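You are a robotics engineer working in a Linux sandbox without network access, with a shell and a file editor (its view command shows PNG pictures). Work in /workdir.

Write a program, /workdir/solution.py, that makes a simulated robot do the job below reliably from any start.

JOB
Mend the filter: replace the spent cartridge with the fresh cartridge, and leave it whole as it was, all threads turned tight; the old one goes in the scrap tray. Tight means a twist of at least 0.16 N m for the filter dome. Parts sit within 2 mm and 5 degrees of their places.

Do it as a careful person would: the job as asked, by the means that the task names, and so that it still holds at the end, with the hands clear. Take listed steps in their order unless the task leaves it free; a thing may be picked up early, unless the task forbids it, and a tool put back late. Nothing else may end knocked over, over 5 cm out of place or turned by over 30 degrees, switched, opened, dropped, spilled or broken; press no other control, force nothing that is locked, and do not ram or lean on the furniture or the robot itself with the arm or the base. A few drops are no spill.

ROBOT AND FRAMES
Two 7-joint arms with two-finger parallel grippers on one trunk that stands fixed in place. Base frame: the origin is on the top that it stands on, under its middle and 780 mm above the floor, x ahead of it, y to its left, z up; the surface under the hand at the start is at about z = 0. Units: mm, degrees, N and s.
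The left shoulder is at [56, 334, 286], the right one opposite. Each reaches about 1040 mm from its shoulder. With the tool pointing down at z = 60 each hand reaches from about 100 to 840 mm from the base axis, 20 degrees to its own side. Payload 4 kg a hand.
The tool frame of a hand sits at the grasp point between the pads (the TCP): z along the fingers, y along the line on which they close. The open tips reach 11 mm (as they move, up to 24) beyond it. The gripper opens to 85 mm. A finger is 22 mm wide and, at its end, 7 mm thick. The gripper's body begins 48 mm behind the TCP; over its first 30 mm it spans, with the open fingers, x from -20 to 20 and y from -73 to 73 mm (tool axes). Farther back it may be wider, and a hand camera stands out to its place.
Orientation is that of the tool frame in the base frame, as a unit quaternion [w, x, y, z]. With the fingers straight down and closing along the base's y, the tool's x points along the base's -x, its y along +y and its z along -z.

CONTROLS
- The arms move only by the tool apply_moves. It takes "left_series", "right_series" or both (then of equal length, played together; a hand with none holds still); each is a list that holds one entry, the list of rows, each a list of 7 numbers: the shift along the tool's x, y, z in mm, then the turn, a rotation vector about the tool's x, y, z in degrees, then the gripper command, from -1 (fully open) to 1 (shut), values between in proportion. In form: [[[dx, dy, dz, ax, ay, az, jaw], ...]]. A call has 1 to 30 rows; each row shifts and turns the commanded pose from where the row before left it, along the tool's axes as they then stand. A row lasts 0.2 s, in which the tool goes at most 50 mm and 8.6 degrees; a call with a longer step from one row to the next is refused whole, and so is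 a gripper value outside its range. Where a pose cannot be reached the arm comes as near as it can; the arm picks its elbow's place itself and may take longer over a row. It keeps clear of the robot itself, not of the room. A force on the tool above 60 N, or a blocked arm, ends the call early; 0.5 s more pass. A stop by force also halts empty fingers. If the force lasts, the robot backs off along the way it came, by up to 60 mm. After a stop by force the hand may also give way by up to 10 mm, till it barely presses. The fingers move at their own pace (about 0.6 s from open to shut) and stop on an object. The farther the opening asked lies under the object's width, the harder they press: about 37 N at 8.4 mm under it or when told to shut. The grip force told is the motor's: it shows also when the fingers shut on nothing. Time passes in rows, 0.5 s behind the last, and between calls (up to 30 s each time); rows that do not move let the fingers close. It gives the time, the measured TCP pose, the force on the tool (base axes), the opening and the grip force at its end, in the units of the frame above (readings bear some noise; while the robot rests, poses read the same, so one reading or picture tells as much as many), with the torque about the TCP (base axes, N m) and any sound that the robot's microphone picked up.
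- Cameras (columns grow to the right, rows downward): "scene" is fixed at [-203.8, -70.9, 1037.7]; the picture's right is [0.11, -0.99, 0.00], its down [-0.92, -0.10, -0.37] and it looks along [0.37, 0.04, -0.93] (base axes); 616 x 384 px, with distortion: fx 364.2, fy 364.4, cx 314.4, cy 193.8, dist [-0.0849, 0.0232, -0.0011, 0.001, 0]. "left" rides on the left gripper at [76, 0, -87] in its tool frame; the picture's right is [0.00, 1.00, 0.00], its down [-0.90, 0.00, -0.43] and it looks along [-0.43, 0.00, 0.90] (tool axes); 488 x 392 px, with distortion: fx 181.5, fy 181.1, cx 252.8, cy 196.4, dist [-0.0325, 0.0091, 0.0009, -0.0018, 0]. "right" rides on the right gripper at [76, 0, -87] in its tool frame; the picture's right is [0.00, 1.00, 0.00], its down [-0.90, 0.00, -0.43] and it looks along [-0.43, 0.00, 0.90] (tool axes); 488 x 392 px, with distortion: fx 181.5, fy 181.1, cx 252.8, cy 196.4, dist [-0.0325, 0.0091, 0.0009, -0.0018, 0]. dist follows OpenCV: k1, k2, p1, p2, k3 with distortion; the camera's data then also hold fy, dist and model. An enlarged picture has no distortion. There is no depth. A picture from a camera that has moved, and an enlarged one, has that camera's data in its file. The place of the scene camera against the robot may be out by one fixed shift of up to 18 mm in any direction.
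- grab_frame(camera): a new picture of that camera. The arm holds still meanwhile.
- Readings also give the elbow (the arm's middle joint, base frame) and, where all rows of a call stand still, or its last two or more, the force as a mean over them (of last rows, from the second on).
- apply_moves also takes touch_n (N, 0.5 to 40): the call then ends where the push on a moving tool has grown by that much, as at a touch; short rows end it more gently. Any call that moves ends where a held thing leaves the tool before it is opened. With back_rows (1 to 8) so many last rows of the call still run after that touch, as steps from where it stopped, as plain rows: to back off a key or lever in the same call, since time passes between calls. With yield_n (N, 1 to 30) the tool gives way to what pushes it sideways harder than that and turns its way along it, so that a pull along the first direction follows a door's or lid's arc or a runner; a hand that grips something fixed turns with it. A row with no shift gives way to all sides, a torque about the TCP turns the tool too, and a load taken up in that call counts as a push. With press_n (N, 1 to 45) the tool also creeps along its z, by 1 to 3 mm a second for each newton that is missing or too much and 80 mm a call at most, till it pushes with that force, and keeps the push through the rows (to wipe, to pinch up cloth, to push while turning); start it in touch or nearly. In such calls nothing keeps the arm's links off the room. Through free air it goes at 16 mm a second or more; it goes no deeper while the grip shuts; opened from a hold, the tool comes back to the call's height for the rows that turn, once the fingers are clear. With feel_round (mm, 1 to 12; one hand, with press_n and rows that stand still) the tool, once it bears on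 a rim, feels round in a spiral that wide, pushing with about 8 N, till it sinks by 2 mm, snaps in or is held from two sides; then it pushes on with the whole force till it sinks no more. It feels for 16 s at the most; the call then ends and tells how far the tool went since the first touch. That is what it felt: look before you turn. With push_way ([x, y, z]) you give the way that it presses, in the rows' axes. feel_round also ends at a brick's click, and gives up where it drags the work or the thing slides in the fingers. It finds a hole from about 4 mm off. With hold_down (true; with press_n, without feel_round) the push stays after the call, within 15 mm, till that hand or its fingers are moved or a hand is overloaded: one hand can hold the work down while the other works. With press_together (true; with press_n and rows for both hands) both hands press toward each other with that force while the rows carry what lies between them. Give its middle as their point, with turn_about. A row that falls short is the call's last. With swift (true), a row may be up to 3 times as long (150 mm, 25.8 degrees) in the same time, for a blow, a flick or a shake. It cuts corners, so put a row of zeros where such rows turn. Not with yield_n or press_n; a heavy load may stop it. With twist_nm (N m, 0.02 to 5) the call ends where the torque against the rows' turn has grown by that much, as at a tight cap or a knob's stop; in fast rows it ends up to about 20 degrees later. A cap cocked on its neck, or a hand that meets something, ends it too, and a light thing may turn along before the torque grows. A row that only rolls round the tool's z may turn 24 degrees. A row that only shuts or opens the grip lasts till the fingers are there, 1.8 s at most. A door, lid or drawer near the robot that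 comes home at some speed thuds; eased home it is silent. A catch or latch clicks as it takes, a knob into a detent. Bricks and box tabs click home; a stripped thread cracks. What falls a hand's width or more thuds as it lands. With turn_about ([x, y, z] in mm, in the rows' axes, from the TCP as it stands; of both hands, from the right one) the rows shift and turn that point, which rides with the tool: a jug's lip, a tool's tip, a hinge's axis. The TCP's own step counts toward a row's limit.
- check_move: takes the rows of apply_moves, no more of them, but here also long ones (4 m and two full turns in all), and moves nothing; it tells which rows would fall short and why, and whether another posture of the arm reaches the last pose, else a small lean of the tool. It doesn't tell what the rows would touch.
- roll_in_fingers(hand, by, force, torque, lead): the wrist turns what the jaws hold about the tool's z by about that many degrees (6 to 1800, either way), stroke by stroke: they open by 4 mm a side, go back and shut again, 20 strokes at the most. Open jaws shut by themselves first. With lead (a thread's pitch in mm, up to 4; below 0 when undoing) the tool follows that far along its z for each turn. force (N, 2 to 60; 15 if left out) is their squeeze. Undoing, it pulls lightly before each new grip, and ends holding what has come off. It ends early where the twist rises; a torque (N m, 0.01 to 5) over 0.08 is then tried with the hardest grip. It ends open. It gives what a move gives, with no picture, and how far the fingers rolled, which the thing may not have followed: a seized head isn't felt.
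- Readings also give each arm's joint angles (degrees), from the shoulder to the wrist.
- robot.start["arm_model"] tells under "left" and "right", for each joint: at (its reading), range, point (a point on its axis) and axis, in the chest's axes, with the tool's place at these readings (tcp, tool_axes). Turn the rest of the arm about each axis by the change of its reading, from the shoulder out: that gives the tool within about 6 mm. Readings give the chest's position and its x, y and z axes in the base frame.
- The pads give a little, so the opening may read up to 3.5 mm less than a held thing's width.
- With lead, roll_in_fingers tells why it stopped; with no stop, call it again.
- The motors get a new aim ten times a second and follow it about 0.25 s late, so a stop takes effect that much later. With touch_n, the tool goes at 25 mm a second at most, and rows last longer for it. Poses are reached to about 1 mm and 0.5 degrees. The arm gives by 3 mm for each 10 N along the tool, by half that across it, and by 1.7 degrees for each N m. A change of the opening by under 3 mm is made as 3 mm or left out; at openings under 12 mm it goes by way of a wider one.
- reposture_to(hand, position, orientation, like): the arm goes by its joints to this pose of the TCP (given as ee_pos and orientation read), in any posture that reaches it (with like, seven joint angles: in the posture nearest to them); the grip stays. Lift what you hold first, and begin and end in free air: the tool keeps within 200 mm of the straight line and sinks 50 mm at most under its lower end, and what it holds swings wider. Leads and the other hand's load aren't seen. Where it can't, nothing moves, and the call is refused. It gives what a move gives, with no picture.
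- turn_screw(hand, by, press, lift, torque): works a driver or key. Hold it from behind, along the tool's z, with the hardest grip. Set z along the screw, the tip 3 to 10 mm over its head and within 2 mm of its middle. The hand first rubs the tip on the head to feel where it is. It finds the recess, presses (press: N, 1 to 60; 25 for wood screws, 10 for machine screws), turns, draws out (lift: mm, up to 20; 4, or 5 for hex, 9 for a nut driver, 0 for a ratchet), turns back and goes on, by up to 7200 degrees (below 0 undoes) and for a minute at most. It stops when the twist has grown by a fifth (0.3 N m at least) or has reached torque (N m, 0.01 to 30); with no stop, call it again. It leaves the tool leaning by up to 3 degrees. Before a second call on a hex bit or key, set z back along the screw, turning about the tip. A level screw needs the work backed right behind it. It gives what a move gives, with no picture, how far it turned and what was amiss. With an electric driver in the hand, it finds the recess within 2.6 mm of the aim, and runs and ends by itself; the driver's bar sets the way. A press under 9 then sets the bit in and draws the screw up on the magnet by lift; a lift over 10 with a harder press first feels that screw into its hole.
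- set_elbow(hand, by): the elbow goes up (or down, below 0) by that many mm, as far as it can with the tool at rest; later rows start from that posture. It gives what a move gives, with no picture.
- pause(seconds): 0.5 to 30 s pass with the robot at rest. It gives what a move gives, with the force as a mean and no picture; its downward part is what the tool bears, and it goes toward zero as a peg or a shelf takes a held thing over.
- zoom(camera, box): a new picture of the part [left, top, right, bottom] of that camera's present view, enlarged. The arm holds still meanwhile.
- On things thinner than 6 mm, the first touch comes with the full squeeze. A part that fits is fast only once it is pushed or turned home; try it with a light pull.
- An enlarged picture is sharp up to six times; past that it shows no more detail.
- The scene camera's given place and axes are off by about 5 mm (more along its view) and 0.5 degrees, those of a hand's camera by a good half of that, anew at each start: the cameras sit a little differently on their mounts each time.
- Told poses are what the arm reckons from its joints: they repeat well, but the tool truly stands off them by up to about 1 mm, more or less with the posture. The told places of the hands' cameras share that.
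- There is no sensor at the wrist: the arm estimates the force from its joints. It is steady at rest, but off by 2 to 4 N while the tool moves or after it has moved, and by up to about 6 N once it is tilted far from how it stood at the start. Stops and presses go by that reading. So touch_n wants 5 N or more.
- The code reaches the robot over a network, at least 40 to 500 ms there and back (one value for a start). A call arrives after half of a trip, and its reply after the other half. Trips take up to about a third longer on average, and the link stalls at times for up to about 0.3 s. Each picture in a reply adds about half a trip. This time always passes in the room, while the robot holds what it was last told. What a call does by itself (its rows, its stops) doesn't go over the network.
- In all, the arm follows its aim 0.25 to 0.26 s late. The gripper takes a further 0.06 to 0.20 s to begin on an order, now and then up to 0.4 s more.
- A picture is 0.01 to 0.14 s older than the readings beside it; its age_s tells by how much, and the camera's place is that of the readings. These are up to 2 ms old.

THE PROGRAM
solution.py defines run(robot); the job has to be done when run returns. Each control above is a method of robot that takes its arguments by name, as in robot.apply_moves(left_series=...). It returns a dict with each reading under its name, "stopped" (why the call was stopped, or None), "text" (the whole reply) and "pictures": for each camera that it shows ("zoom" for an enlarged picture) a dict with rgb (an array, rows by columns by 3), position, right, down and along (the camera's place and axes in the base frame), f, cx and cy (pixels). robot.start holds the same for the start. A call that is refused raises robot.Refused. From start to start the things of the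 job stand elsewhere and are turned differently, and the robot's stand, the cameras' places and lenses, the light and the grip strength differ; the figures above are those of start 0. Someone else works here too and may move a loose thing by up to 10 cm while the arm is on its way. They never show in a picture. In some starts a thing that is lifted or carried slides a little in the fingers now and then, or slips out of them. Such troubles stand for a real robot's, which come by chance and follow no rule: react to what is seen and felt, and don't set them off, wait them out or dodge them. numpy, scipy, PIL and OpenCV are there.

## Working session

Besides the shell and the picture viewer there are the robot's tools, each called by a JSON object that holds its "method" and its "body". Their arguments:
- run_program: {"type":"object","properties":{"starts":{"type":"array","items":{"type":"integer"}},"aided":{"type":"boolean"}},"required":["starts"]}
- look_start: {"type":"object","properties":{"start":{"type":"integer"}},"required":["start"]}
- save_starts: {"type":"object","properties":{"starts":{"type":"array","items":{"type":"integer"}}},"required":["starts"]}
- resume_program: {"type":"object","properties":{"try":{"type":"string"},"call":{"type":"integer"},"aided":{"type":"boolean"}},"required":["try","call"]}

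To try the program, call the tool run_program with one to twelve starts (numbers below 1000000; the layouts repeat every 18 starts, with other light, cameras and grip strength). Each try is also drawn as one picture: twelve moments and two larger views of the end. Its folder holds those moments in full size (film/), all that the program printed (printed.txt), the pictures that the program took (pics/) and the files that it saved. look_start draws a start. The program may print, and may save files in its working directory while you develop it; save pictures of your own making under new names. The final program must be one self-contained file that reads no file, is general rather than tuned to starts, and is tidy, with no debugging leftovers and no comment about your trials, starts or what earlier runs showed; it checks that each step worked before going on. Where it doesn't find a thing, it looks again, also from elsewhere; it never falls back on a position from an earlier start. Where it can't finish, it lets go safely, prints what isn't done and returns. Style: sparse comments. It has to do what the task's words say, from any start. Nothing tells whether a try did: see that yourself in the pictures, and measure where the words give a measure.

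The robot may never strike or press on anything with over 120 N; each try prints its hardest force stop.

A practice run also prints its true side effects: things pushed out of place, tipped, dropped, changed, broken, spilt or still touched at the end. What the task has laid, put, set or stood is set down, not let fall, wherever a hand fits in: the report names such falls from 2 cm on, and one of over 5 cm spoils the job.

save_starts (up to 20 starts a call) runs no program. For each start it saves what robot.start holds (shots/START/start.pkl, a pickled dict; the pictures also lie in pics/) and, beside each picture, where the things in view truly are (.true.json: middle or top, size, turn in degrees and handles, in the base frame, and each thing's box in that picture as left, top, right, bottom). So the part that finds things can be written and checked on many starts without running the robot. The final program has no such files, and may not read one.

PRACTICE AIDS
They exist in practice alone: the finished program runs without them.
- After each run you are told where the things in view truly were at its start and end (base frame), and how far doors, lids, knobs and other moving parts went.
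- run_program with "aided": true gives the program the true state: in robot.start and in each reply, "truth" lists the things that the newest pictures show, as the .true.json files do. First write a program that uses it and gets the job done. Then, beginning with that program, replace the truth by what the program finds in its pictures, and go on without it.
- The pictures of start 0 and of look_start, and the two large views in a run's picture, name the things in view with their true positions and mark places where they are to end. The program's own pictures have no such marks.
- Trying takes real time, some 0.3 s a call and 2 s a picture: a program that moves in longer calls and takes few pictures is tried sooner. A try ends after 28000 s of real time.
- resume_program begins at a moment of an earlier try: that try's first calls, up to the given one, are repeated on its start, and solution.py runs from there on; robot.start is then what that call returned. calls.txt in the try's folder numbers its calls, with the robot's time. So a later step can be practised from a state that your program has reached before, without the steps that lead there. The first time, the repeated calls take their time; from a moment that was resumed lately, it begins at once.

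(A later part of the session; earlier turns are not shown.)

{"method": "run_program", "body": {"starts": [6,7,12,14,16,17,13,5], "aided": true}}

```text
start 6: the program ran to its end; ended at 1740 s after 1301 calls; force stops 0; side effects: none; picture: runs/026_start6/film.png
truly, at the start (base frame, mm): fresh cartridge middle [181.0, 148.0, 31.0], turned -157.0 degrees; filter dome middle [117.0, -5.0, 79.0], turned -90.0 degrees; filter scrap top [87.0, 200.0, 4.0], turned -90.0 degrees; kitchen scale middle [335.0, 15.0, 9.0], turned -86.0 degrees; kitchen scale tare button middle [253.0, -46.0, 19.0], slid to -0.0 (shut 0.0, open 2.0); funnel middle [555.0, 10.0, 63.0], turned -65.0 degrees; filter leaflet middle [357.0, -245.0, 115.0], turned -90.0 degrees; rinsing bowl middle [320.0, 220.0, 40.0], turned -90.0 degrees; measuring jug middle [560.0, 220.0, 73.0], turned 78.0 degrees; filter base middle [117.0, 6.0, 19.0], turned -90.0 degrees
truly, at the end (base frame, mm): fresh cartridge middle [181.0, 148.0, 31.0], turned -157.0 degrees; brass screen middle [177.0, 45.0, 12.0], turned -77.0 degrees; filter dome middle [187.0, -65.0, 59.0], turned 73.0 degrees; spent cartridge middle [60.0, 78.0, 16.0], turned 83.0 degrees; filter scrap top [74.0, 156.0, 4.0], turned -97.0 degrees; scrap tray middle [74.0, 156.0, 14.0], turned -97.0 degrees; filter base middle [116.0, 6.0, 19.0], turned -90.0 degrees; kitchen scale tare button middle [253.0, -46.0, 19.0], slid to -0.0 (shut 0.0, open 2.0); rinsing bowl middle [320.0, 220.0, 40.0], turned -90.0 degrees; kitchen scale middle [335.0, 15.0, 9.0], turned -86.0 degrees; cartridge stand middle [97.0, -175.0, 9.0], turned -90.0 degrees; measuring jug middle [560.0, 220.0, 73.0], turned 78.0 degrees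; filter leaflet middle [357.0, -245.0, 115.0], turned -90.0 degrees
truly, parts that move: kitchen scale tare button slides from 0 (shut) to 2 (open) mm: -0 at the start, -0 to -0 on the way, -0 at the end; cleaner lid turns from 0 (shut) to 95 (open) degrees: -0 at the start, -0 to -0 on the way, -0 at the end; cleaner power button slides from 0 (shut) to 2 (open) mm: -0 at the start, -0 to -0 on the way, -0 at the end
340 Setback: the spent cartridge slipped out of the fingers (on purpose)
378 Setback: neither hand could take the spent cartridge where it was
461 Setback: neither hand could take the spent cartridge where it was
528 Setback: neither hand could take the spent cartridge where it was
620 Setback: the spent cartridge is not where it was seen
720 Setback: the spent cartridge is not where it was seen
817 Setback: neither hand could take the spent cartridge where it was
925 Setback: neither hand could take the spent cartridge where it was
1036 Setback: neither hand could take the spent cartridge where it was
1108 Setback: the spent cartridge is not where it was seen
1217 Setback: neither hand could take the spent cartridge where it was
1318 Setback: neither hand could take the spent cartridge where it was
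1408 Setback: the spent cartridge is not where it was seen
1517 Setback: the spent cartridge is not where it was seen
1617 Setback: the spent cartridge is not where it was seen
1739 Setback: neither hand could take the spent cartridge where it was
1740 Not done: the spent cartridge is not in the tray; the fresh cartridge is not in the filter; the brass screen is not on t

start 7: the program ran to its end; ended at 907 s after 790 calls; force stops 0; side effects: none; picture: runs/026_start7/film.png
truly, at the start (base frame, mm): fresh cartridge middle [168.0, -108.0, 31.0], turned 67.0 degrees; filter dome middle [117.0, -5.0, 79.0], turned -90.0 degrees; filter scrap top [87.0, 200.0, 4.0], turned -90.0 degrees; measuring jug middle [560.0, 220.0, 73.0], turned 78.0 degrees; rinsing bowl middle [320.0, 220.0, 40.0], turned -90.0 degrees; filter leaflet middle [357.0, -245.0, 115.0], turned -90.0 degrees; funnel middle [555.0, 10.0, 63.0], turned -65.0 degrees; kitchen scale middle [335.0, 15.0, 9.0], turned -86.0 degrees; cleaner plug middle [648.0, -350.0, 150.0], turned -90.0 degrees; kitchen scale tare button middle [253.0, -46.0, 19.0], slid to -0.0 (shut 0.0, open 2.0); cleaner lid middle [498.0, -500.0, 124.0], turned to -0.0 degrees (shut 0.0, open 95.0); cleaner cord middle [616.0, -377.0, 36.0]; scrap tray middle [87.0, 200.0, 14.0], turned -90.0 degrees; filter base middle [117.0, 6.0, 19.0], turned -90.0 degrees
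truly, at the end (base frame, mm): filter dome middle [117.0, -4.0, 79.0], turned 94.0 degrees; spent cartridge middle [81.0, 184.0, 35.0], turned -42.0 degrees; filter scrap top [87.0, 200.0, 4.0], turned -90.0 degrees; filter base middle [117.0, 7.0, 19.0], turned -91.0 degrees; kitchen scale tare button middle [253.0, -46.0, 19.0], slid to -0.0 (shut 0.0, open 2.0); cartridge stand middle [97.0, -175.0, 9.0], turned -90.0 degrees; kitchen scale middle [335.0, 15.0, 9.0], turned -86.0 degrees; scrap tray middle [87.0, 200.0, 14.0], turned -90.0 degrees; rinsing bowl middle [320.0, 220.0, 40.0], turned -90.0 degrees; filter leaflet middle [357.0, -245.0, 115.0], turned -90.0 degrees; measuring jug middle [560.0, 220.0, 73.0], turned 78.0 degrees
truly, parts that move: kitchen scale tare button slides from 0 (shut) to 2 (open) mm: -0 at the start, -0 to -0 on the way, -0 at the end; cleaner lid turns from 0 (shut) to 95 (open) degrees: -0 at the start, -0 to -0 on the way, -0 at the end
421 Setback: the fresh cartridge slipped out of the fingers (on purpose)
907 Done: the fresh cartridge is in, the dome is tight, and the spent cartridge is in the tray.

start 12: the program ran to its end; ended at 1150 s after 836 calls; force stops 0; side effects: none; picture: runs/026_start12/film.png
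truly, at the start (base frame, mm): fresh cartridge middle [177.0, -117.0, 31.0], turned 130.0 degrees; filter dome middle [117.0, -5.0, 79.0], turned -90.0 degrees; filter scrap top [87.0, 200.0, 4.0], turned -90.0 degrees; measuring jug middle [560.0, 220.0, 73.0], turned 78.0 degrees; filter leaflet middle [357.0, -245.0, 115.0], turned -90.0 degrees; funnel middle [555.0, 10.0, 63.0], turned -65.0 degrees; rinsing bowl middle [320.0, 220.0, 40.0], turned -90.0 degrees; kitchen scale middle [335.0, 15.0, 9.0], turned -86.0 degrees; cleaner plug middle [648.0, -350.0, 150.0], turned -90.0 degrees; kitchen scale tare button middle [253.0, -46.0, 19.0], slid to -0.0 (shut 0.0, open 2.0); cleaner cord middle [616.0, -377.0, 36.0]; cleaner lid middle [498.0, -500.0, 124.0], turned to -0.0 degrees (shut 0.0, open 95.0); filter base middle [117.0, 6.0, 19.0], turned -90.0 degrees; cartridge stand middle [97.0, -175.0, 9.0], turned -90.0 degrees; tarry glass downstem middle [238.0, -404.0, 8.0], turned -97.0 degrees; ultrasonic cleaner middle [490.0, -500.0, 61.0], turned -90.0 degrees
truly, at the end (base frame, mm): fresh cartridge middle [117.0, -5.0, 53.0], turned 69.0 degrees; brass screen middle [217.0, -57.0, 12.0], turned -24.0 degrees; filter dome middle [187.0, 115.0, 59.0], turned 94.0 degrees; spent cartridge middle [83.0, 184.0, 35.0], turned -63.0 degrees; kitchen scale tare button middle [253.0, -46.0, 19.0], slid to -0.0 (shut 0.0, open 2.0); filter base middle [117.0, 6.0, 19.0], turned -90.0 degrees; kitchen scale middle [335.0, 15.0, 9.0], turned -86.0 degrees; cartridge stand middle [97.0, -175.0, 9.0], turned -90.0 degrees; filter leaflet middle [357.0, -245.0, 115.0], turned -90.0 degrees; rinsing bowl middle [320.0, 220.0, 40.0], turned -90.0 degrees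; scrap tray middle [87.0, 200.0, 14.0], turned -90.0 degrees; funnel middle [555.0, 10.0, 63.0], turned -65.0 degrees; tarry glass downstem middle [238.0, -404.0, 8.0], turned -97.0 degrees; measuring jug middle [560.0, 220.0, 73.0], turned 78.0 degrees
truly, parts that move: kitchen scale tare button slides from 0 (shut) to 2 (open) mm: -0 at the start, -0 to -0 on the way, -0 at the end; cleaner lid turns from 0 (shut) to 95 (open) degrees: -0 at the start, -0 to -0 on the way, -0 at the end
348 Setback: the brass screen slipped out of the fingers (on purpose)
498 Setback: the fingers missed the brass screen
544 Setback: the fingers missed the brass screen
590 Setback: the fingers missed the brass screen
636 Setback: the fingers missed the brass screen
692 Setback: the fingers missed the brass screen
738 Setback: the fingers missed the brass screen
784 Setback: the fingers missed the brass screen
830 Setback: the fingers missed the brass screen
872 Setback: the fingers missed the brass screen
912 Setback: the fingers missed the brass screen
960 Setback: the fingers missed the brass screen
999 Setback: the fingers missed the brass screen
1044 Setback: the fingers missed the brass screen
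1092 Setback: the fingers missed the brass screen
1146 Setback: the fingers missed the brass screen
1150 Not done: the brass screen is not on the fresh cartridge; the dome is not screwed back on

start 14: the program ran to its end; ended at 2695 s after 1535 calls; force stops 0; side effects: none; picture: runs/026_start14/film.png
truly, at the start (base frame, mm): fresh cartridge middle [197.0, -129.0, 31.0], turned -110.0 degrees; filter dome middle [117.0, -5.0, 79.0], turned -90.0 degrees; filter scrap top [87.0, 200.0, 4.0], turned -90.0 degrees; measuring jug middle [560.0, 220.0, 73.0], turned 78.0 degrees; filter leaflet middle [357.0, -245.0, 115.0], turned -90.0 degrees; rinsing bowl middle [320.0, 220.0, 40.0], turned -90.0 degrees; cleaner plug middle [648.0, -350.0, 150.0], turned -90.0 degrees; funnel middle [555.0, 10.0, 63.0], turned -65.0 degrees; kitchen scale middle [335.0, 15.0, 9.0], turned -86.0 degrees; kitchen scale tare button middle [253.0, -46.0, 19.0], slid to -0.0 (shut 0.0, open 2.0); cleaner lid middle [498.0, -500.0, 124.0], turned to -0.0 degrees (shut 0.0, open 95.0); cleaner cord middle [616.0, -377.0, 36.0]
truly, at the end (base frame, mm): fresh cartridge middle [197.0, -129.0, 31.0], turned -110.0 degrees; brass screen middle [117.0, -5.0, 89.0], turned -86.0 degrees; filter dome middle [177.0, 84.0, 59.0], turned 134.0 degrees; spent cartridge middle [117.0, -5.0, 53.0], turned -89.0 degrees; filter scrap top [87.0, 200.0, 4.0], turned -90.0 degrees; filter base middle [117.0, 6.0, 19.0], turned -90.0 degrees; cartridge stand middle [97.0, -175.0, 9.0], turned -90.0 degrees; kitchen scale tare button middle [253.0, -46.0, 19.0], slid to -0.0 (shut 0.0, open 2.0); kitchen scale middle [335.0, 15.0, 9.0], turned -86.0 degrees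; scrap tray middle [87.0, 200.0, 14.0], turned -90.0 degrees; filter leaflet middle [357.0, -245.0, 115.0], turned -90.0 degrees; rinsing bowl middle [320.0, 220.0, 40.0], turned -90.0 degrees; tarry glass downstem middle [238.0, -404.0, 8.0], turned -97.0 degrees; measuring jug middle [560.0, 220.0, 73.0], turned 78.0 degrees
truly, parts that move: kitchen scale tare button slides from 0 (shut) to 2 (open) mm: -0 at the start, -0 to -0 on the way, -0 at the end; cleaner lid turns from 0 (shut) to 95 (open) degrees: -0 at the start, -0 to -0 on the way, -0 at the end; glass cleaner bottle trigger turns from 0 (shut) to 20 (open) degrees: -0 at the start, -0 to -0 on the way, -0 at the end
397 Setback: the brass screen slipped out of the fingers (on purpose)
703 Setback: the spent cartridge is not where it was seen
882 Setback: the fingers missed the spent cartridge
997 Setback: the spent cartridge is not where it was seen
1108 Setback: the spent cartridge is not where it was seen
1244 Setback: the fingers missed the spent cartridge
1386 Setback: the fingers missed the spent cartridge
1518 Setback: the fingers missed the spent cartridge
1659 Setback: the fingers missed the spent cartridge
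1806 Setback: the fingers missed the spent cartridge
1938 Setback: the fingers missed the spent cartridge
2085 Setback: the fingers missed the spent cartridge
2214 Setback: the fingers missed the spent cartridge
2370 Setback: the fingers missed the spent cartridge
2520 Setback: the fingers missed the spent cartridge
2689 Setback: the fingers missed the spent cartridge
2694 Not done: the spent cartridge is not in the tray; the fresh cartridge is not in the filter; the brass screen is not on t

start 16: the program ran to its end; ended at 9892 s after 3596 calls; force stops 0; side effects: spilled 138 ml or g; something was spilt; picture: runs/026_start16/film.png
truly, at the start (base frame, mm): fresh cartridge middle [167.0, -115.0, 31.0], turned -43.0 degrees; filter dome middle [117.0, -5.0, 79.0], turned -90.0 degrees; filter scrap top [87.0, 200.0, 4.0], turned -90.0 degrees; measuring jug middle [560.0, 220.0, 73.0], turned 78.0 degrees; filter leaflet middle [357.0, -245.0, 115.0], turned -90.0 degrees; rinsing bowl middle [320.0, 220.0, 40.0], turned -90.0 degrees; funnel middle [555.0, 10.0, 63.0], turned -65.0 degrees; kitchen scale middle [335.0, 15.0, 9.0], turned -86.0 degrees; kitchen scale tare button middle [253.0, -46.0, 19.0], slid to -0.0 (shut 0.0, open 2.0); cleaner plug middle [648.0, -350.0, 150.0], turned -90.0 degrees; cleaner cord middle [616.0, -377.0, 36.0]; cleaner lid middle [498.0, -500.0, 124.0], turned to -0.0 degrees (shut 0.0, open 95.0); filter base middle [117.0, 6.0, 19.0], turned -90.0 degrees
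truly, at the end (base frame, mm): fresh cartridge middle [117.0, -5.0, 53.0], turned 35.0 degrees; brass screen middle [117.0, -4.0, 89.0], turned -92.0 degrees; filter dome middle [172.0, 144.0, 25.0], turned -34.0 degrees; spent cartridge middle [93.0, 185.0, 35.0], turned -43.0 degrees; filter scrap top [87.0, 200.0, 4.0], turned -90.0 degrees; cleaner lid middle [498.0, -500.0, 124.0], turned to -0.0 degrees (shut 0.0, open 95.0); funnel middle [555.0, 10.0, 63.0], turned -65.0 degrees; cleaner plug middle [648.0, -350.0, 150.0], turned -90.0 degrees; bottle cap middle [470.0, -700.0, 143.0], turned -90.0 degrees; cleaner power button middle [402.0, -525.0, 59.0], slid to -0.0 (shut 0.0, open 2.0); measuring jug middle [560.0, 220.0, 73.0], turned 78.0 degrees; filter leaflet middle [445.0, -222.0, 115.0], turned -83.0 degrees; ultrasonic cleaner middle [490.0, -500.0, 61.0], turned -90.0 degrees; kitchen scale middle [335.0, 17.0, 9.0], turned -87.0 degrees; wide tarry glass bowl middle [300.0, -490.0, 27.0], turned -90.0 degrees; monitor plug middle [648.0, -720.0, 150.0], turned -90.0 degrees
truly, parts that move: kitchen scale tare button slides from 0 (shut) to 2 (open) mm: -0 at the start, -0 to -0 on the way, -0 at the end; cleaner lid turns from 0 (shut) to 95 (open) degrees: -0 at the start, -0 to -0 on the way, -0 at the end; top desk drawer unit drawer slides from 0 (shut) to 405 (open) mm: 0 at the start, 0 to 0 on the way, 0 at the end; glass cleaner bottle trigger turns from 0 (shut) to 20 (open) degrees: -0 at the start, -0 to -0 on the way, -0 at the end; cleaner power button slides from 0 (shut) to 2 (open) mm: -0 at the start, -0 to -0 on the way, -0 at the end
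282 Setback: the dome slipped out of the fingers (on purpose)
605 Setback: the fresh cartridge is not where it was seen
715 Setback: the fingers missed the fresh cartridge
908 Setback: the fingers missed the dome
1056 Setback: the dome is not where it was seen
1219 Setback: the dome is not where it was seen
1974 Setback: the dome is not to be seen
2698 Setback: the dome is not where it was seen
3542 Setback: the dome is not to be seen
4436 Setback: the dome is not to be seen
5353 Setback: the dome is not to be seen
6263 Setback: the dome is not to be seen
7188 Setback: the dome is not to be seen
8104 Setback: the dome is not to be seen
9003 Setback: the dome is not to be seen
9889 Setback: the dome is not to be seen
9892 Not done: the dome is not screwed back on

start 17: the program ran to its end; ended at 986 s after 825 calls; force stops 0; side effects: none; picture: runs/026_start17/film.png
truly, at the start (base frame, mm): fresh cartridge middle [187.0, -33.0, 31.0], turned -179.0 degrees; filter dome middle [117.0, -5.0, 79.0], turned -90.0 degrees; filter scrap top [87.0, 200.0, 4.0], turned -90.0 degrees; measuring jug middle [560.0, 220.0, 73.0], turned 78.0 degrees; filter leaflet middle [357.0, -245.0, 115.0], turned -90.0 degrees; kitchen scale middle [335.0, 15.0, 9.0], turned -86.0 degrees; kitchen scale tare button middle [253.0, -46.0, 19.0], slid to -0.0 (shut 0.0, open 2.0); rinsing bowl middle [320.0, 220.0, 40.0], turned -90.0 degrees; funnel middle [555.0, 10.0, 63.0], turned -65.0 degrees; filter base middle [117.0, 6.0, 19.0], turned -90.0 degrees; cleaner plug middle [648.0, -350.0, 150.0], turned -90.0 degrees; cartridge stand middle [97.0, -175.0, 9.0], turned -90.0 degrees
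truly, at the end (base frame, mm): fresh cartridge middle [117.0, -5.0, 53.0], turned 171.0 degrees; filter dome middle [117.0, -5.0, 79.0], turned 81.0 degrees; spent cartridge middle [84.0, 181.0, 35.0], turned -63.0 degrees; filter scrap top [87.0, 200.0, 4.0], turned -90.0 degrees; filter base middle [117.0, 6.0, 19.0], turned -92.0 degrees; kitchen scale tare button middle [253.0, -46.0, 19.0], slid to -0.0 (shut 0.0, open 2.0); cartridge stand middle [97.0, -175.0, 9.0], turned -90.0 degrees; kitchen scale middle [335.0, 15.0, 9.0], turned -86.0 degrees; scrap tray middle [87.0, 200.0, 14.0], turned -90.0 degrees; rinsing bowl middle [320.0, 220.0, 40.0], turned -90.0 degrees; filter leaflet middle [357.0, -245.0, 115.0], turned -90.0 degrees; measuring jug middle [560.0, 220.0, 73.0], turned 78.0 degrees
truly, parts that move: kitchen scale tare button slides from 0 (shut) to 2 (open) mm: -0 at the start, -0 to -0 on the way, -0 at the end
434 Setback: the fresh cartridge slipped out of the fingers (on purpose)
985 Done: the fresh cartridge is in, the dome is tight, and the spent cartridge is in the tray.

start 13: the program ran to its end; ended at 3159 s after 2547 calls; force stops 0; side effects: none; picture: runs/026_start13/film.png
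truly, at the start (base frame, mm): fresh cartridge middle [172.0, -173.0, 31.0], turned -135.0 degrees; filter dome middle [117.0, -5.0, 79.0], turned -90.0 degrees; filter scrap top [87.0, 200.0, 4.0], turned -90.0 degrees; measuring jug middle [560.0, 220.0, 73.0], turned 78.0 degrees; rinsing bowl middle [320.0, 220.0, 40.0], turned -90.0 degrees; funnel middle [555.0, 10.0, 63.0], turned -65.0 degrees; filter leaflet middle [357.0, -245.0, 115.0], turned -90.0 degrees; kitchen scale middle [335.0, 15.0, 9.0], turned -86.0 degrees; cleaner plug middle [648.0, -350.0, 150.0], turned -90.0 degrees; kitchen scale tare button middle [253.0, -46.0, 19.0], slid to -0.0 (shut 0.0, open 2.0); cleaner lid middle [498.0, -500.0, 124.0], turned to -0.0 degrees (shut 0.0, open 95.0); cleaner cord middle [616.0, -377.0, 36.0]; scrap tray middle [87.0, 200.0, 14.0], turned -90.0 degrees; filter base middle [117.0, 6.0, 19.0], turned -90.0 degrees
truly, at the end (base frame, mm): fresh cartridge middle [172.0, -173.0, 31.0], turned -135.0 degrees; filter dome middle [117.0, -7.0, 85.0], turned 85.0 degrees; filter scrap top [87.0, 200.0, 4.0], turned -90.0 degrees; cleaner lid middle [498.0, -500.0, 124.0], turned to -0.0 degrees (shut 0.0, open 95.0); funnel middle [555.0, 10.0, 63.0], turned -65.0 degrees; cleaner plug middle [648.0, -350.0, 150.0], turned -90.0 degrees; bottle cap middle [470.0, -700.0, 143.0], turned -90.0 degrees; cleaner power button middle [402.0, -525.0, 59.0], slid to -0.0 (shut 0.0, open 2.0); measuring jug middle [560.0, 220.0, 73.0], turned 78.0 degrees; ultrasonic cleaner middle [490.0, -500.0, 61.0], turned -90.0 degrees; kitchen scale middle [335.0, 15.0, 9.0], turned -86.0 degrees; filter leaflet middle [357.0, -245.0, 115.0], turned -90.0 degrees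; wide tarry glass bowl middle [300.0, -490.0, 27.0], turned -90.0 degrees; monitor plug middle [648.0, -720.0, 150.0], turned -90.0 degrees; kitchen scale tare button middle [253.0, -46.0, 19.0], slid to -0.0 (shut 0.0, open 2.0); bottle of cleaning alcohol middle [470.0, -700.0, 74.0], turned -90.0 degrees
truly, parts that move: kitchen scale tare button slides from 0 (shut) to 2 (open) mm: -0 at the start, -0 to -0 on the way, -0 at the end; cleaner lid turns from 0 (shut) to 95 (open) degrees: -0 at the start, -0 to -0 on the way, -0 at the end; cleaner power button slides from 0 (shut) to 2 (open) mm: -0 at the start, -0 to -0 on the way, -0 at the end
246 Setback: the dome slipped out of the fingers
565 Setback: the brass screen is not to be seen
758 Setback: the brass screen is not to be seen
940 Setback: the brass screen is not to be seen
1120 Setback: the brass screen is not to be seen
1296 Setback: the brass screen is not to be seen
1475 Setback: the brass screen is not to be seen
1657 Setback: the brass screen is not to be seen
1838 Setback: the brass screen is not to be seen
2026 Setback: the brass screen is not to be seen
2212 Setback: the brass screen is not to be seen
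2402 Setback: the brass screen is not to be seen
2600 Setback: the brass screen is not to be seen
2791 Setback: the brass screen is not to be seen
2972 Setback: the brass screen is not to be seen
3157 Setback: the brass screen is not to be seen
3159 Not done: the spent cartridge is not in the tray; the fresh cartridge is not in the filter; the brass screen is not on t

start 5: the program ran to its end; ended at 5320 s after 2170 calls; force stops 0; side effects: none; picture: runs/026_start5/film.png
truly, at the start (base frame, mm): fresh cartridge middle [176.0, -174.0, 31.0], turned -57.0 degrees; filter dome middle [117.0, -5.0, 79.0], turned -90.0 degrees; filter scrap top [87.0, 200.0, 4.0], turned -90.0 degrees; cleaner plug middle [648.0, -350.0, 150.0], turned -90.0 degrees; filter leaflet middle [357.0, -245.0, 115.0], turned -90.0 degrees; cleaner lid middle [498.0, -500.0, 124.0], turned to -0.0 degrees (shut 0.0, open 95.0); cleaner cord middle [616.0, -377.0, 36.0]; measuring jug middle [560.0, 220.0, 73.0], turned 78.0 degrees; rinsing bowl middle [320.0, 220.0, 40.0], turned -90.0 degrees; funnel middle [555.0, 10.0, 63.0], turned -65.0 degrees; ultrasonic cleaner middle [490.0, -500.0, 61.0], turned -90.0 degrees; cleaner power button middle [402.0, -525.0, 59.0], slid to -0.0 (shut 0.0, open 2.0); kitchen scale middle [335.0, 15.0, 9.0], turned -86.0 degrees; kitchen scale tare button middle [253.0, -46.0, 19.0], slid to -0.0 (shut 0.0, open 2.0); tarry glass downstem middle [238.0, -404.0, 8.0], turned -97.0 degrees; wide tarry glass bowl middle [300.0, -490.0, 27.0], turned -90.0 degrees
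truly, at the end (base frame, mm): fresh cartridge middle [117.0, -5.0, 53.0], turned -30.0 degrees; brass screen middle [117.0, -5.0, 89.0], turned -126.0 degrees; filter dome middle [249.0, -111.0, 26.0], turned -53.0 degrees; spent cartridge middle [86.0, 179.0, 35.0], turned -54.0 degrees; filter scrap top [87.0, 200.0, 4.0], turned -90.0 degrees; kitchen scale middle [335.0, 15.0, 9.0], turned -86.0 degrees; kitchen scale tare button middle [253.0, -46.0, 19.0], slid to -0.0 (shut 0.0, open 2.0); funnel middle [555.0, 10.0, 63.0], turned -65.0 degrees; filter leaflet middle [396.0, -246.0, 115.0], turned -99.0 degrees; rinsing bowl middle [320.0, 220.0, 40.0], turned -90.0 degrees; measuring jug middle [560.0, 220.0, 73.0], turned 78.0 degrees; filter base middle [117.0, 6.0, 19.0], turned -90.0 degrees; cartridge stand middle [97.0, -175.0, 9.0], turned -90.0 degrees; scrap tray middle [87.0, 200.0, 14.0], turned -90.0 degrees; cleaner plug middle [648.0, -350.0, 150.0], turned -90.0 degrees
truly, parts that move: cleaner lid turns from 0 (shut) to 95 (open) degrees: -0 at the start, -0 to -0 on the way, -0 at the end; cleaner power button slides from 0 (shut) to 2 (open) mm: -0 at the start, -0 to -0 on the way, -0 at the end; kitchen scale tare button slides from 0 (shut) to 2 (open) mm: -0 at the start, -0 to -0 on the way, -0 at the end; glass cleaner bottle trigger turns from 0 (shut) to 20 (open) degrees: -0 at the start, -0 to -0 on the way, -0 at the end
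590 Setback: the dome slipped out of the fingers (on purpose)
874 Setback: the dome is not where it was seen
1078 Setback: the fingers missed the dome
1276 Setback: the fingers missed the dome
1476 Setback: the fingers missed the dome
2135 Setback: the fingers missed the dome
2357 Setback: the fingers missed the dome
3008 Setback: the fingers missed the dome
3235 Setback: the fingers missed the dome
3460 Setback: the fingers missed the dome
3680 Setback: the fingers missed the dome
4364 Setback: the fingers missed the dome
4607 Setback: the fingers missed the dome
4839 Setback: the fingers missed the dome
5074 Setback: the fingers missed the dome
5315 Setback: the fingers missed the dome
5320 Not done: the dome is not screwed back on
```

```bash
cd /workdir && ls && wc -l src/* && cat mk.sh && cat src/a_head.py src/b_view.py
```

```text
__pycache__
dev
e1.py
e2.py
e3.py
e4.py
e5.py
e6.py
e7.py
e8.py
geo.py
kin.py
ld.py
lib.py
m1.png
m2.png
mk.sh
mont.py
old
pics
runs
shots
solution.py
src
src_v1
start0
survey.py
   63 src/a_head.py
  135 src/aided.py
  104 src/b_view.py
  285 src/c_things.py
  204 src/d_arm.py
  186 src/e_bench.py
  522 src/f_job.py
  144 src/motion.py
 1643 total
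#!/bin/sh
# ./mk.sh [dev files...]
cd /workdir; cat src/?_*.py "$@" > solution.py; python -m py_compile solution.py
"""Replace the spent cartridge of a screw-dome filter, using the hand cameras and touch.

A pose is [x, y, z, roll, pitch, heading] of the TCP: the heading is the side on which the
camera rides, and a positive pitch leans the hand over toward that side.
"""
from contextlib import suppress
from itertools import islice, product

import cv2
import numpy as np
from scipy.optimize import least_squares
from scipy.spatial.transform import Rotation

UP = np.array([0., 0., 1.])


class Trouble(Exception):
    pass


class OutOfReach(Trouble):
    pass


def turn(vector):
    return Rotation.from_rotvec(vector, degrees=True).as_matrix()


def unit(v):
    return v / np.maximum(np.linalg.norm(v, axis=-1, keepdims=True), 1e-9)


def level(degrees):
    a = np.radians(degrees)
    return np.stack([np.cos(a), np.sin(a), 0 * a], -1)


def bearing(v):
    return np.degrees(np.arctan2(v[1], v[0]))


def wrap(degrees):
    return (degrees + 180) % 360 - 180


def tilt(axis):
    return np.degrees(np.arccos(np.clip(axis[2], -1, 1)))


def leaning(angle, bearings):
    """Axes at one tilt, toward each of the bearings."""
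    a = np.radians(angle)
    return [np.cos(a) * UP + np.sin(a) * level(b) for b in (bearings if angle % 180 else [0.])]


def apart(a, b):
    return float(np.hypot(a[0] - b[0], a[1] - b[1]))


def lattice(centre, half, step):
    ticks = np.arange(-(half // step), half // step + 1) * step
    x, y = np.meshgrid(ticks, ticks, indexing='ij')
    return np.stack([x, y, 0 * x], -1) + centre


# ---- pictures ----

class View:
    """A hand camera's picture. mount is the lens's offset from the TCP and a small turn, in its axes."""

    def __init__(self, picture, tcp, mount):
        self.picture, self.tcp, self.mount = picture, tcp, mount
        self.rgb = np.asarray(picture['rgb'], np.float32)
        self.told = np.array([picture[k] for k in ('right', 'down', 'along')], float).T
        self.eye = tcp + self.told @ mount[:3]
        tone = cv2.GaussianBlur(np.log(self.rgb + 40), (0, 0), .7 if 'dist' in picture else 1.)
        gx, gy = cv2.Sobel(tone, -1, 1, 0, scale=1 / 8), cv2.Sobel(tone, -1, 0, 1, scale=1 / 8)
        self.slope = np.dstack([gx.mean(2), gy.mean(2)])
        self.tensor = np.dstack([(gx * gx - gy * gy).mean(2), 2 * (gx * gy).mean(2)])
        self.energy = (gx * gx + gy * gy).mean(2)
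        self.grain = self.tensor / (self.energy + 4 * np.median(self.energy) + 3e-4)[..., None]
        self.hsv = cv2.cvtColor(cv2.GaussianBlur(self.rgb / 255, (0, 0), .8), cv2.COLOR_RGB2HSV)
        self.novel = np.ones(self.energy.shape, bool)

    def project(self, points, mount=None):
        p, mount = self.picture, self.mount if mount is None else mount
        q = ((points - self.tcp) @ self.told - mount[:3]) @ turn(mount[3:])
        depth = np.maximum(q[..., 2], 1.)
        x, y = np.clip(q[..., 0] / depth, -3, 3), np.clip(q[..., 1] / depth, -3, 3)
        if 'dist' in p:
            k1, k2, p1, p2, k3 = p['dist']
            r2 = x * x + y * y
            s = 1 + r2 * (k1 + r2 * (k2 + r2 * k3))
            x, y = x * s + 2 * p1 * x * y + p2 * (r2 + 2 * x * x), y * s + p1 * (r2 + 2 * y * y) + 2 * p2 * x * y
        return np.stack([p['cx'] + p['f'] * x, p['cy'] + p.get('fy', p['f']) * y], -1)

    def scale(self, point):
        """Pixels to the millimetre at a point."""
        return self.picture['f'] / max((point - self.eye) @ self.told[:, 2], 1.)

    def shows(self, pixels):
        return np.all((pixels > 1) & (pixels < np.array(self.rgb.shape[1::-1]) - 2), -1)

    def read(self, image, pixels):
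        flat = pixels.reshape(-1, 2).astype(np.float32)
        table = np.resize(flat, (len(flat) // 1024 + 1, 1024, 2))
        values = cv2.remap(np.asarray(image, np.float32), table, None, cv2.INTER_LINEAR)
        return values.reshape(-1, *image.shape[2:])[:len(flat)].reshape(pixels.shape[:-1] + image.shape[2:])

    def normals(self, points, tangents):
        pixels = self.project(points)
        along = unit(self.project(points + tangents * .5) - pixels)
        return pixels, along[..., ::-1] * (1, -1)

    def agreement(self, field, points, tangents, shifts=np.zeros((1, 3))):
        """For each shift of an outline, how well the picture's edges run along it (0 to 1)."""
        n = self.normals(points + shifts.mean(0), tangents)[1]
        return (self.read(field, self.project(points + shifts[:, None])) * doubled(n)).sum(-1).mean(-1)

    def softened(self, slack):
        return cv2.GaussianBlur(self.grain, (0, 0), slack)

    def edges(self, points, tangents, reach, rising=False):
        """The strongest edge across each outline point: pixel, normal and weight."""
        pixels, n = self.normals(points, tangents)
        offsets = np.linspace(-1, 1, 25) * max(reach * self.scale(points.mean(0)), 1.5)
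        probes = pixels[:, None] + n[:, None] * offsets[:, None]
        if rising:
            strength = (self.read(self.slope, probes) * n[:, None]).sum(-1)
        else:
            strength = np.sqrt(np.maximum((self.read(self.tensor, probes) * doubled(n)[:, None]).sum(-1), 0))
        rows = np.arange(len(points))
        best = np.argmax(strength * np.exp(-.7 * (offsets / offsets[-1]) ** 2), 1).clip(1, 23)
        a, b, c = (strength[rows, best + k] for k in (-1, 0, 1))
        peak = offsets[best] + (offsets[1] - offsets[0]) * np.clip((c - a) / np.maximum(4 * b - 2 * a - 2 * c, 1e-9), -2, 2)
        found = pixels + n * peak[:, None]
        weight = (self.read(self.grain, found) * doubled(n)).sum(-1).clip(0, 1)
        return found, n, weight * self.shows(found) * (b > 0)


def doubled(n):
    return np.stack([n[..., 0] ** 2 - n[..., 1] ** 2, 2 * n[..., 0] * n[..., 1]], -1)


def hued(view, hue, saturation, value):
    return (np.abs(wrap(view.hsv[..., 0] - hue)) < 18) & (view.hsv[..., 1] > saturation) & (view.hsv[..., 2] > value)


def brass(view):
    return hued(view, 42, .33, .2)


def red(view):
    return hued(view, 2, .42, .15)


def brown(view):
    return hued(view, 26, .22, .1)


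def white(view):
    return (view.hsv[..., 1] < .27) & (view.hsv[..., 2] > .36)


def glass(view):
    """Glass has no colour to go by; in a view of the counter it is sought where something new has come."""
    return view.novel
```

```bash
cd /workdir && cat src/c_things.py
```

```text
# ---- the things of the job ----

def solve(residuals, start):
    return least_squares(residuals, start, loss='soft_l1', max_nfev=40).x


def misfit(view, points, edges, reach, mount=None):
    """How far outline points lie from their edges, weighted so that an outline counts as a few readings."""
    found, normals, weight = edges
    off = ((view.project(points, mount) - found) * normals).sum(-1) / view.scale(points.mean(0))
    soft = .12 + .25 * reach
    return weight * off / np.hypot(1, off / soft) / (.15 * np.sqrt(len(points) / 8))


def ring(centre, axis, radius):
    u = unit(np.cross(axis, [.48, .64, .6]))
    a = np.linspace(0, 2 * np.pi, int(10 + 1.6 * radius), endpoint=False)[:, None]
    out = np.cos(a) * u + np.sin(a) * np.cross(axis, u)
    return centre + radius * out, np.cross(axis, out)


class Part:
    """A round part. Its profile and rims are (height, radius); foot and axis say where it is.

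    It is gripped at the height hold, where it is width wide, with the TCP reach behind that place.
    tilts maps each angle at which it can lie to the one to let it go at, on its way back upright.
    match is the score that shows it in a picture. A bore tells the top from the closed bottom.
    """

    def __init__(self, name, profile, rims, colour, hold, reach, width, tilts, match, bore=0.):
        self.name, self.rims, self.colour, self.tilts, self.match = name, rims, colour, tilts, match
        self.heights, self.radii = np.array(profile, float).T
        self.height, self.radius = self.heights[-1], self.radii.max()
        self.hold, self.reach, self.width, self.bore = hold, reach, width, bore
        self.foot, self.axis, self.known, self.missed_at = None, UP, False, []

    @property
    def middle(self):
        return self.foot + self.axis * self.height / 2

    @property
    def floor(self):
        return self.foot[2] - self.lift(self.axis)

    def place(self, foot, axis=UP):
        self.foot, self.axis, self.known = foot, axis, True

    def lose(self):
        self.missed_at.append(self.middle)
        self.known = False

    def extent(self, axis, way):
        """How far the part reaches from its foot along a way."""
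        return np.max(self.heights * (axis @ way) + self.radii * np.linalg.norm(np.cross(axis, way)))

    def lift(self, axis):
        return self.extent(axis, -UP)

    def rest_tilt(self, axis):
        return min((0, *self.tilts), key=lambda angle: abs(angle - tilt(axis)))

    def margin(self, score, axis):
        """By how much a score shows the part; one that lies has fainter edges, one on its head plainer ones."""
        angle = self.rest_tilt(axis)
        return score - self.match + (-.08 if angle == 180 else .12 if angle > 60 else 0)

    def hides(self, points, eye, foot, axis, margin=-.5):
        rays = points + unit(eye - points) * np.arange(1., self.height + 2 * self.radius)[:, None, None] - foot
        h = rays @ axis
        r = np.linalg.norm(rays - h[..., None] * axis, axis=-1)
        inside = (np.abs(h - self.height / 2) < self.height / 2 + margin)
        return (inside & (r < np.interp(h, self.heights, self.radii) + margin)).any(0)

    def outline(self, eye, foot, axis, above=-np.inf):
        """Points and tangents of the rims and flanks that are seen from eye."""
        rise = (eye - foot) @ axis
        distance = np.linalg.norm(eye - foot - rise * axis)
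        u = unit(eye - foot - rise * axis + 1e-6 * np.cross(axis, [.6, .8, 0]))
        v = np.cross(axis, u)
        points, tangents = map(list, np.hstack([ring(foot + h * axis, axis, r) for h, r in self.rims]))
        for h0, r0, h1, r1 in zip(self.heights, self.radii, self.heights[1:], self.radii[1:]):
            cos = (r0 - (r0 - r1) / (h1 - h0) * (rise - h0)) / max(distance, 1e-6)
            for side in (-1, 1) if abs(cos) < .95 and h1 - h0 > 4 else ():
                out = cos * u + side * np.sqrt(1 - cos ** 2) * v
                a, b = foot + h0 * axis + r0 * out, foot + h1 * axis + r1 * out
                for s in np.linspace(0, 1, int((h1 - h0) / 5) + 2)[1:-1]:
                    points.append(a + s * (b - a))
                    tangents.append(unit(b - a))
        points, tangents = np.array(points), np.array(tangents)
        seen = ~self.hides(points, eye, foot, axis) & (points[:, 2] > above)
        return points[seen], tangents[seen]

    def tint(self, view, coloured, points, foot, axis):
        """How well the inside of an outline has the part's colour (0 to 1)."""
        inner = .7 * points + .3 * (foot + axis * self.height / 2)
        return min(1., 1.5 * view.read(coloured, view.project(inner)).mean())

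    def guesses(self, view, centre, half, step, axes, floors, lowest=np.inf):
        """Resting places around centre where the picture suits the part, best first."""
        found, tile = [], min(half, 24)
        field = view.softened(max(.45 * step * view.scale(centre), .6))
        coloured = self.colour(view).astype(np.float32)
        mask = cv2.blur(coloured, (int(self.radius * view.scale(centre)) + 1,) * 2)
        for corner in lattice(centre, half + tile - 1, 2 * tile).reshape(-1, 3):
            cells = lattice(corner, tile, step).reshape(-1, 3)
            pixels = view.project(cells)
            cells = cells[view.shows(pixels) & (pixels[:, 1] < lowest) & (view.read(mask, pixels) > .25)]
            for floor, axis in product(floors(corner), axes) if len(cells) else ():
                z = floor + self.lift(axis) + axis[2] * self.height / 2
                feet = view.eye + (cells - view.eye) * (z - view.eye[2]) / (centre[2] - view.eye[2]) - axis * self.height / 2
                points, tangents = self.outline(view.eye, feet.mean(0), axis)
                scores = view.agreement(field, points, tangents, feet - feet.mean(0))
                k = np.argmax(scores)
                tint = self.tint(view, coloured, points + feet[k] - feet.mean(0), feet[k], axis)
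                found.append((scores[k] * tint, feet[k], axis))
        return sorted(found, key=lambda guess: -guess[0])

    def refine(self, view, foot, axis, slack, above=-np.inf, reaches=(2.5, 1.5, .8)):
        """Fit the outline; slack is how far it may move sideways and up (mm) and lean (degrees)."""
        spread = np.array([slack[0], slack[0], slack[1], slack[2], slack[2], 4], float)
        pivot, x = foot + axis * self.hold, np.zeros(6)
        for reach in reaches:
            R = turn(x[3:])
            now = pivot + x[:3] - R @ axis * self.hold, R @ axis
            points, tangents = self.outline(view.eye, *now, above)
            edges = view.edges(points, tangents, reach)
            local = (points - pivot - x[:3]) @ R
            x = solve(lambda y: np.r_[misfit(view, pivot + y[:3] + local @ turn(y[3:]).T, edges, reach), y / spread], x)
        axis = turn(x[3:]) @ axis
        foot = pivot + x[:3] - axis * self.hold
        points, tangents = self.outline(view.eye, foot, axis, above)
        score = view.agreement(view.softened(.7), points, tangents)[0]
        if self.bore and unit(foot - view.eye) @ axis > .2:
            score -= .5 * max(view.agreement(view.softened(.7), *ring(foot, axis, self.bore))[0] - .15, 0)
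        return score * self.tint(view, self.colour(view), points, foot, axis), foot, axis


def make_parts():
    tube, lips = [(0, 16), (62, 16)], [(0, 15.8), (62, 15.88), (62, 7.6)]
    return (
        Part('dome', [(0, 27), (18, 27), (18.1, 25), (86, 25), (97.5, 7.8), (118, 7.8)],
             [(0, 27), (18, 27), (86, 24.8), (97.5, 7.5), (118, 7.7), (118, 5.1)], glass, 74, 9, 49, {92: 0}, .42),
        Part('brass screen', [(0, 6), (7, 6), (7.1, 17.8), (9, 17.8), (9.1, 6.3), (24, 6.3)],
             [(0, 6), (8, 17.95), (9.1, 6.3), (24, 6.3)], brass, 14, 20, 13, {30: 0, 127: 50, 180: 127}, .6),
        Part('spent cartridge', tube, lips, brown, 47, 9, 31, {90: 0, 180: 90}, .52, 7.6),
        Part('fresh cartridge', tube, lips, white, 47, 9, 31, {90: 0, 180: 90}, .52, 7.6))


class Base:
    """The filter's plate, with the socket and the threaded neck at its middle."""
    PLATE, SEAL, NECK, PITCH = 18., 20., 38., 3.
    SEATS = 22., 77., 26.  # where the cartridge, the screen and the loose dome have their feet

    def __init__(self, dome):
        self.dome, self.centre, self.yaw, self.known = dome, None, 0., False

    def at(self, z):
        return self.centre + UP * z

    @staticmethod
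    def outline(centre, yaw):
        points, tangents = [], []
        for k, (out, half) in enumerate([(64.5, 24), (27.5, 60)] * 2):
            s = np.arange(-half, half + 1, 3.)[:, None]
            points += list(centre + 16.6 * UP + out * level(yaw + 90. * k) + s * level(yaw + 90. * k + 90))
            tangents += [level(yaw + 90. * k + 90)] * len(s)
        return np.array(points), np.array(tangents)

    def open_outline(self, view, centre, yaw):
        points, tangents = self.outline(centre, yaw)
        seen = view.shows(view.project(points)) & ~self.dome.hides(points, view.eye, centre + 17 * UP, UP, 2.5)
        return points[seen], tangents[seen], seen

    def guesses(self, view, centre, half, step):
        """Places and turns around centre where the picture suits the plate, best first."""
        found, tile = [], min(half, 24)
        field, reds = view.softened(max(.45 * step * view.scale(centre), .6)), red(view)
        marks = cv2.dilate((brass(view) | reds).astype(np.uint8), np.ones((int(25 * view.scale(centre)) + 1,) * 2))
        for corner in lattice(centre, half + tile - 1, 2 * tile).reshape(-1, 3):
            cells = lattice(corner, tile, step).reshape(-1, 3)
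            if half > tile:
                cells = cells[sum(view.read(marks, view.project(cells + UP * z)) for z in self.SEATS[:2]) > .5]
            for yaw in self.yaw + np.arange(-90, 90, 1.4 * step) if len(cells) else ():
                points, tangents, seen = self.open_outline(view, cells.mean(0), yaw)
                if seen.mean() > .25:
                    scores = view.agreement(field, points, tangents, cells - cells.mean(0))
                    best = cells[np.argmax(scores)]
                    inner = .8 * (points - cells.mean(0)) + best + 3.5 * UP
                    found.append((scores.max() * (1 - view.read(reds, view.project(inner)).mean()), best, yaw))
        return sorted(found, key=lambda guess: -guess[0])

    def fit(self, views, near, half, told_mount=None):
        """Fit the plate in some views, and keep a good fit. Given the told mount, the true one is fitted too."""
        self.known = False
        seeds = [guess[1:] for view in views for guess in self.guesses(view, near, half, 1.5)[:1]]
        if len(seeds) < len(views):
            return False
        x = np.r_[seeds[0][0][:2], seeds[0][1], views[0].mount]
        free = 3 if told_mount is None else 9
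        for reach in (4, 2.5, 1.5, .8):
            seen = []
            for view, seed in zip(views, seeds):
                points, tangents, kept = self.open_outline(view, *seed)
                seen.append((view, kept, view.edges(points, tangents, reach, rising=True)))

            def residuals(y):
                y = np.r_[y, x[free:]]
                points = self.outline(np.r_[y[:2], 0], y[2])[0]
                prior = (y[3:] - told_mount) / [4, 4, 6, .35, .35, .35] if free > 3 else []
                return np.concatenate([misfit(v, points[kept], edges, reach, y[3:]) for v, kept, edges in seen] + [prior])

            x = np.r_[solve(residuals, x[:free]), x[free:]]
            seeds = [(np.r_[x[:2], 0], x[2])] * len(views)
            for view in views:
                view.mount = x[3:]
        self.score = min(view.agreement(view.softened(.7), *self.open_outline(view, *seeds[0])[:2])[0] for view in views)
        if self.score > .55:
            (self.centre, self.yaw), self.known = seeds[0], True
        return self.known


class Tray:
    FLOOR, RIM = 4., 28.

    def __init__(self):
        self.centre, self.yaw, self.half, self.known = np.zeros(3), 0., np.zeros(2), False

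    def find(self, view, base):
        cells = lattice(np.r_[view.tcp[:2], self.RIM / 2], 450, 2)
        mask = view.read(red(view), view.project(cells)) > .5
        mask &= np.linalg.norm(cells - base.at(self.RIM / 2), axis=-1) > 36
        count, labels = cv2.connectedComponents(cv2.dilate(mask.astype(np.uint8), np.ones((7, 7))))
        for label in sorted(range(1, count), key=lambda k: -np.sum(labels == k))[:3]:
            blob = cells[mask & (labels == label)][:, :2].astype(np.float32)
            centre, size, yaw = cv2.minAreaRect(blob)
            if 80 < min(size) < 120 and 110 < max(size) < 160 and 4 * len(blob) > .4 * size[0] * size[1]:
                self.centre, self.yaw, self.half, self.known = np.r_[centre, 0], yaw, np.array(size) / 2 - 6, True
                return True
        return False

    def holds(self, point, margin):
        return self.known and bool(np.all(np.abs((point - self.centre) @ turn([0, 0, self.yaw]))[:2] < self.half - margin))

    def rim(self):
        square = [(s, t) for s, t in product(np.linspace(-1, 1, 9), repeat=2) if max(abs(s), abs(t)) == 1]
        return self.centre[:2] + (square * self.half) @ turn([0, 0, self.yaw])[:2, :2].T


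class Counter:
    """Which parts of the counter have been seen bare: ever, since glare moves between views, and lately."""
    STEP = 3

    def __init__(self):
        self.cells = lattice(np.array([250., 0, 0]), 600, self.STEP)
        self.ever = self.lately = np.zeros(self.cells.shape[:2], bool)

    def add(self, view, lowest):
        pixels = view.project(self.cells)
        seen = view.shows(pixels) & (pixels[..., 1] < lowest)
        seen &= np.linalg.norm(self.cells - view.eye, axis=-1) < 1.5 * view.eye[2]
        if not seen.any():
            return
        _, saturation, value = np.moveaxis(view.read(view.hsv, pixels), -1, 0)
        energy = view.read(view.energy, pixels)
        distance = np.linalg.norm(self.cells[..., :2] - view.tcp[:2], axis=-1)
        near = seen & (distance < distance[seen].min() + 180)
        busy = value > 1.9 * np.median(value[near]) + .04
        busy |= (saturation > .4) & (value > .2)
        busy |= energy > 5 * np.median(energy[near]) + 1e-3
        self.lately = seen & (cv2.dilate(busy.astype(np.uint8), np.ones((3, 3))) == 0)
        marks = np.zeros(view.novel.shape, np.uint8)
        marks[tuple(pixels[seen & self.ever & ~self.lately][:, ::-1].astype(int).T)] = 1
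        view.novel = cv2.dilate(marks, np.ones((3, 3))) > 0
        self.ever = self.ever | self.lately

    def block(self, point):
        self.ever = self.ever & (np.linalg.norm(self.cells[..., :2] - point[:2], axis=-1) > 30)

    def room(self, points, lately=False):
        """How far each point is from anything that isn't bare counter."""
        free = cv2.distanceTransform((self.lately if lately else self.ever).astype(np.uint8), cv2.DIST_L2, 5)
        index = np.rint((points[..., :2] - self.cells[0, 0, :2]) / self.STEP).astype(int).clip(0, len(self.cells) - 1)
        return free[index[..., 0], index[..., 1]] * self.STEP
```

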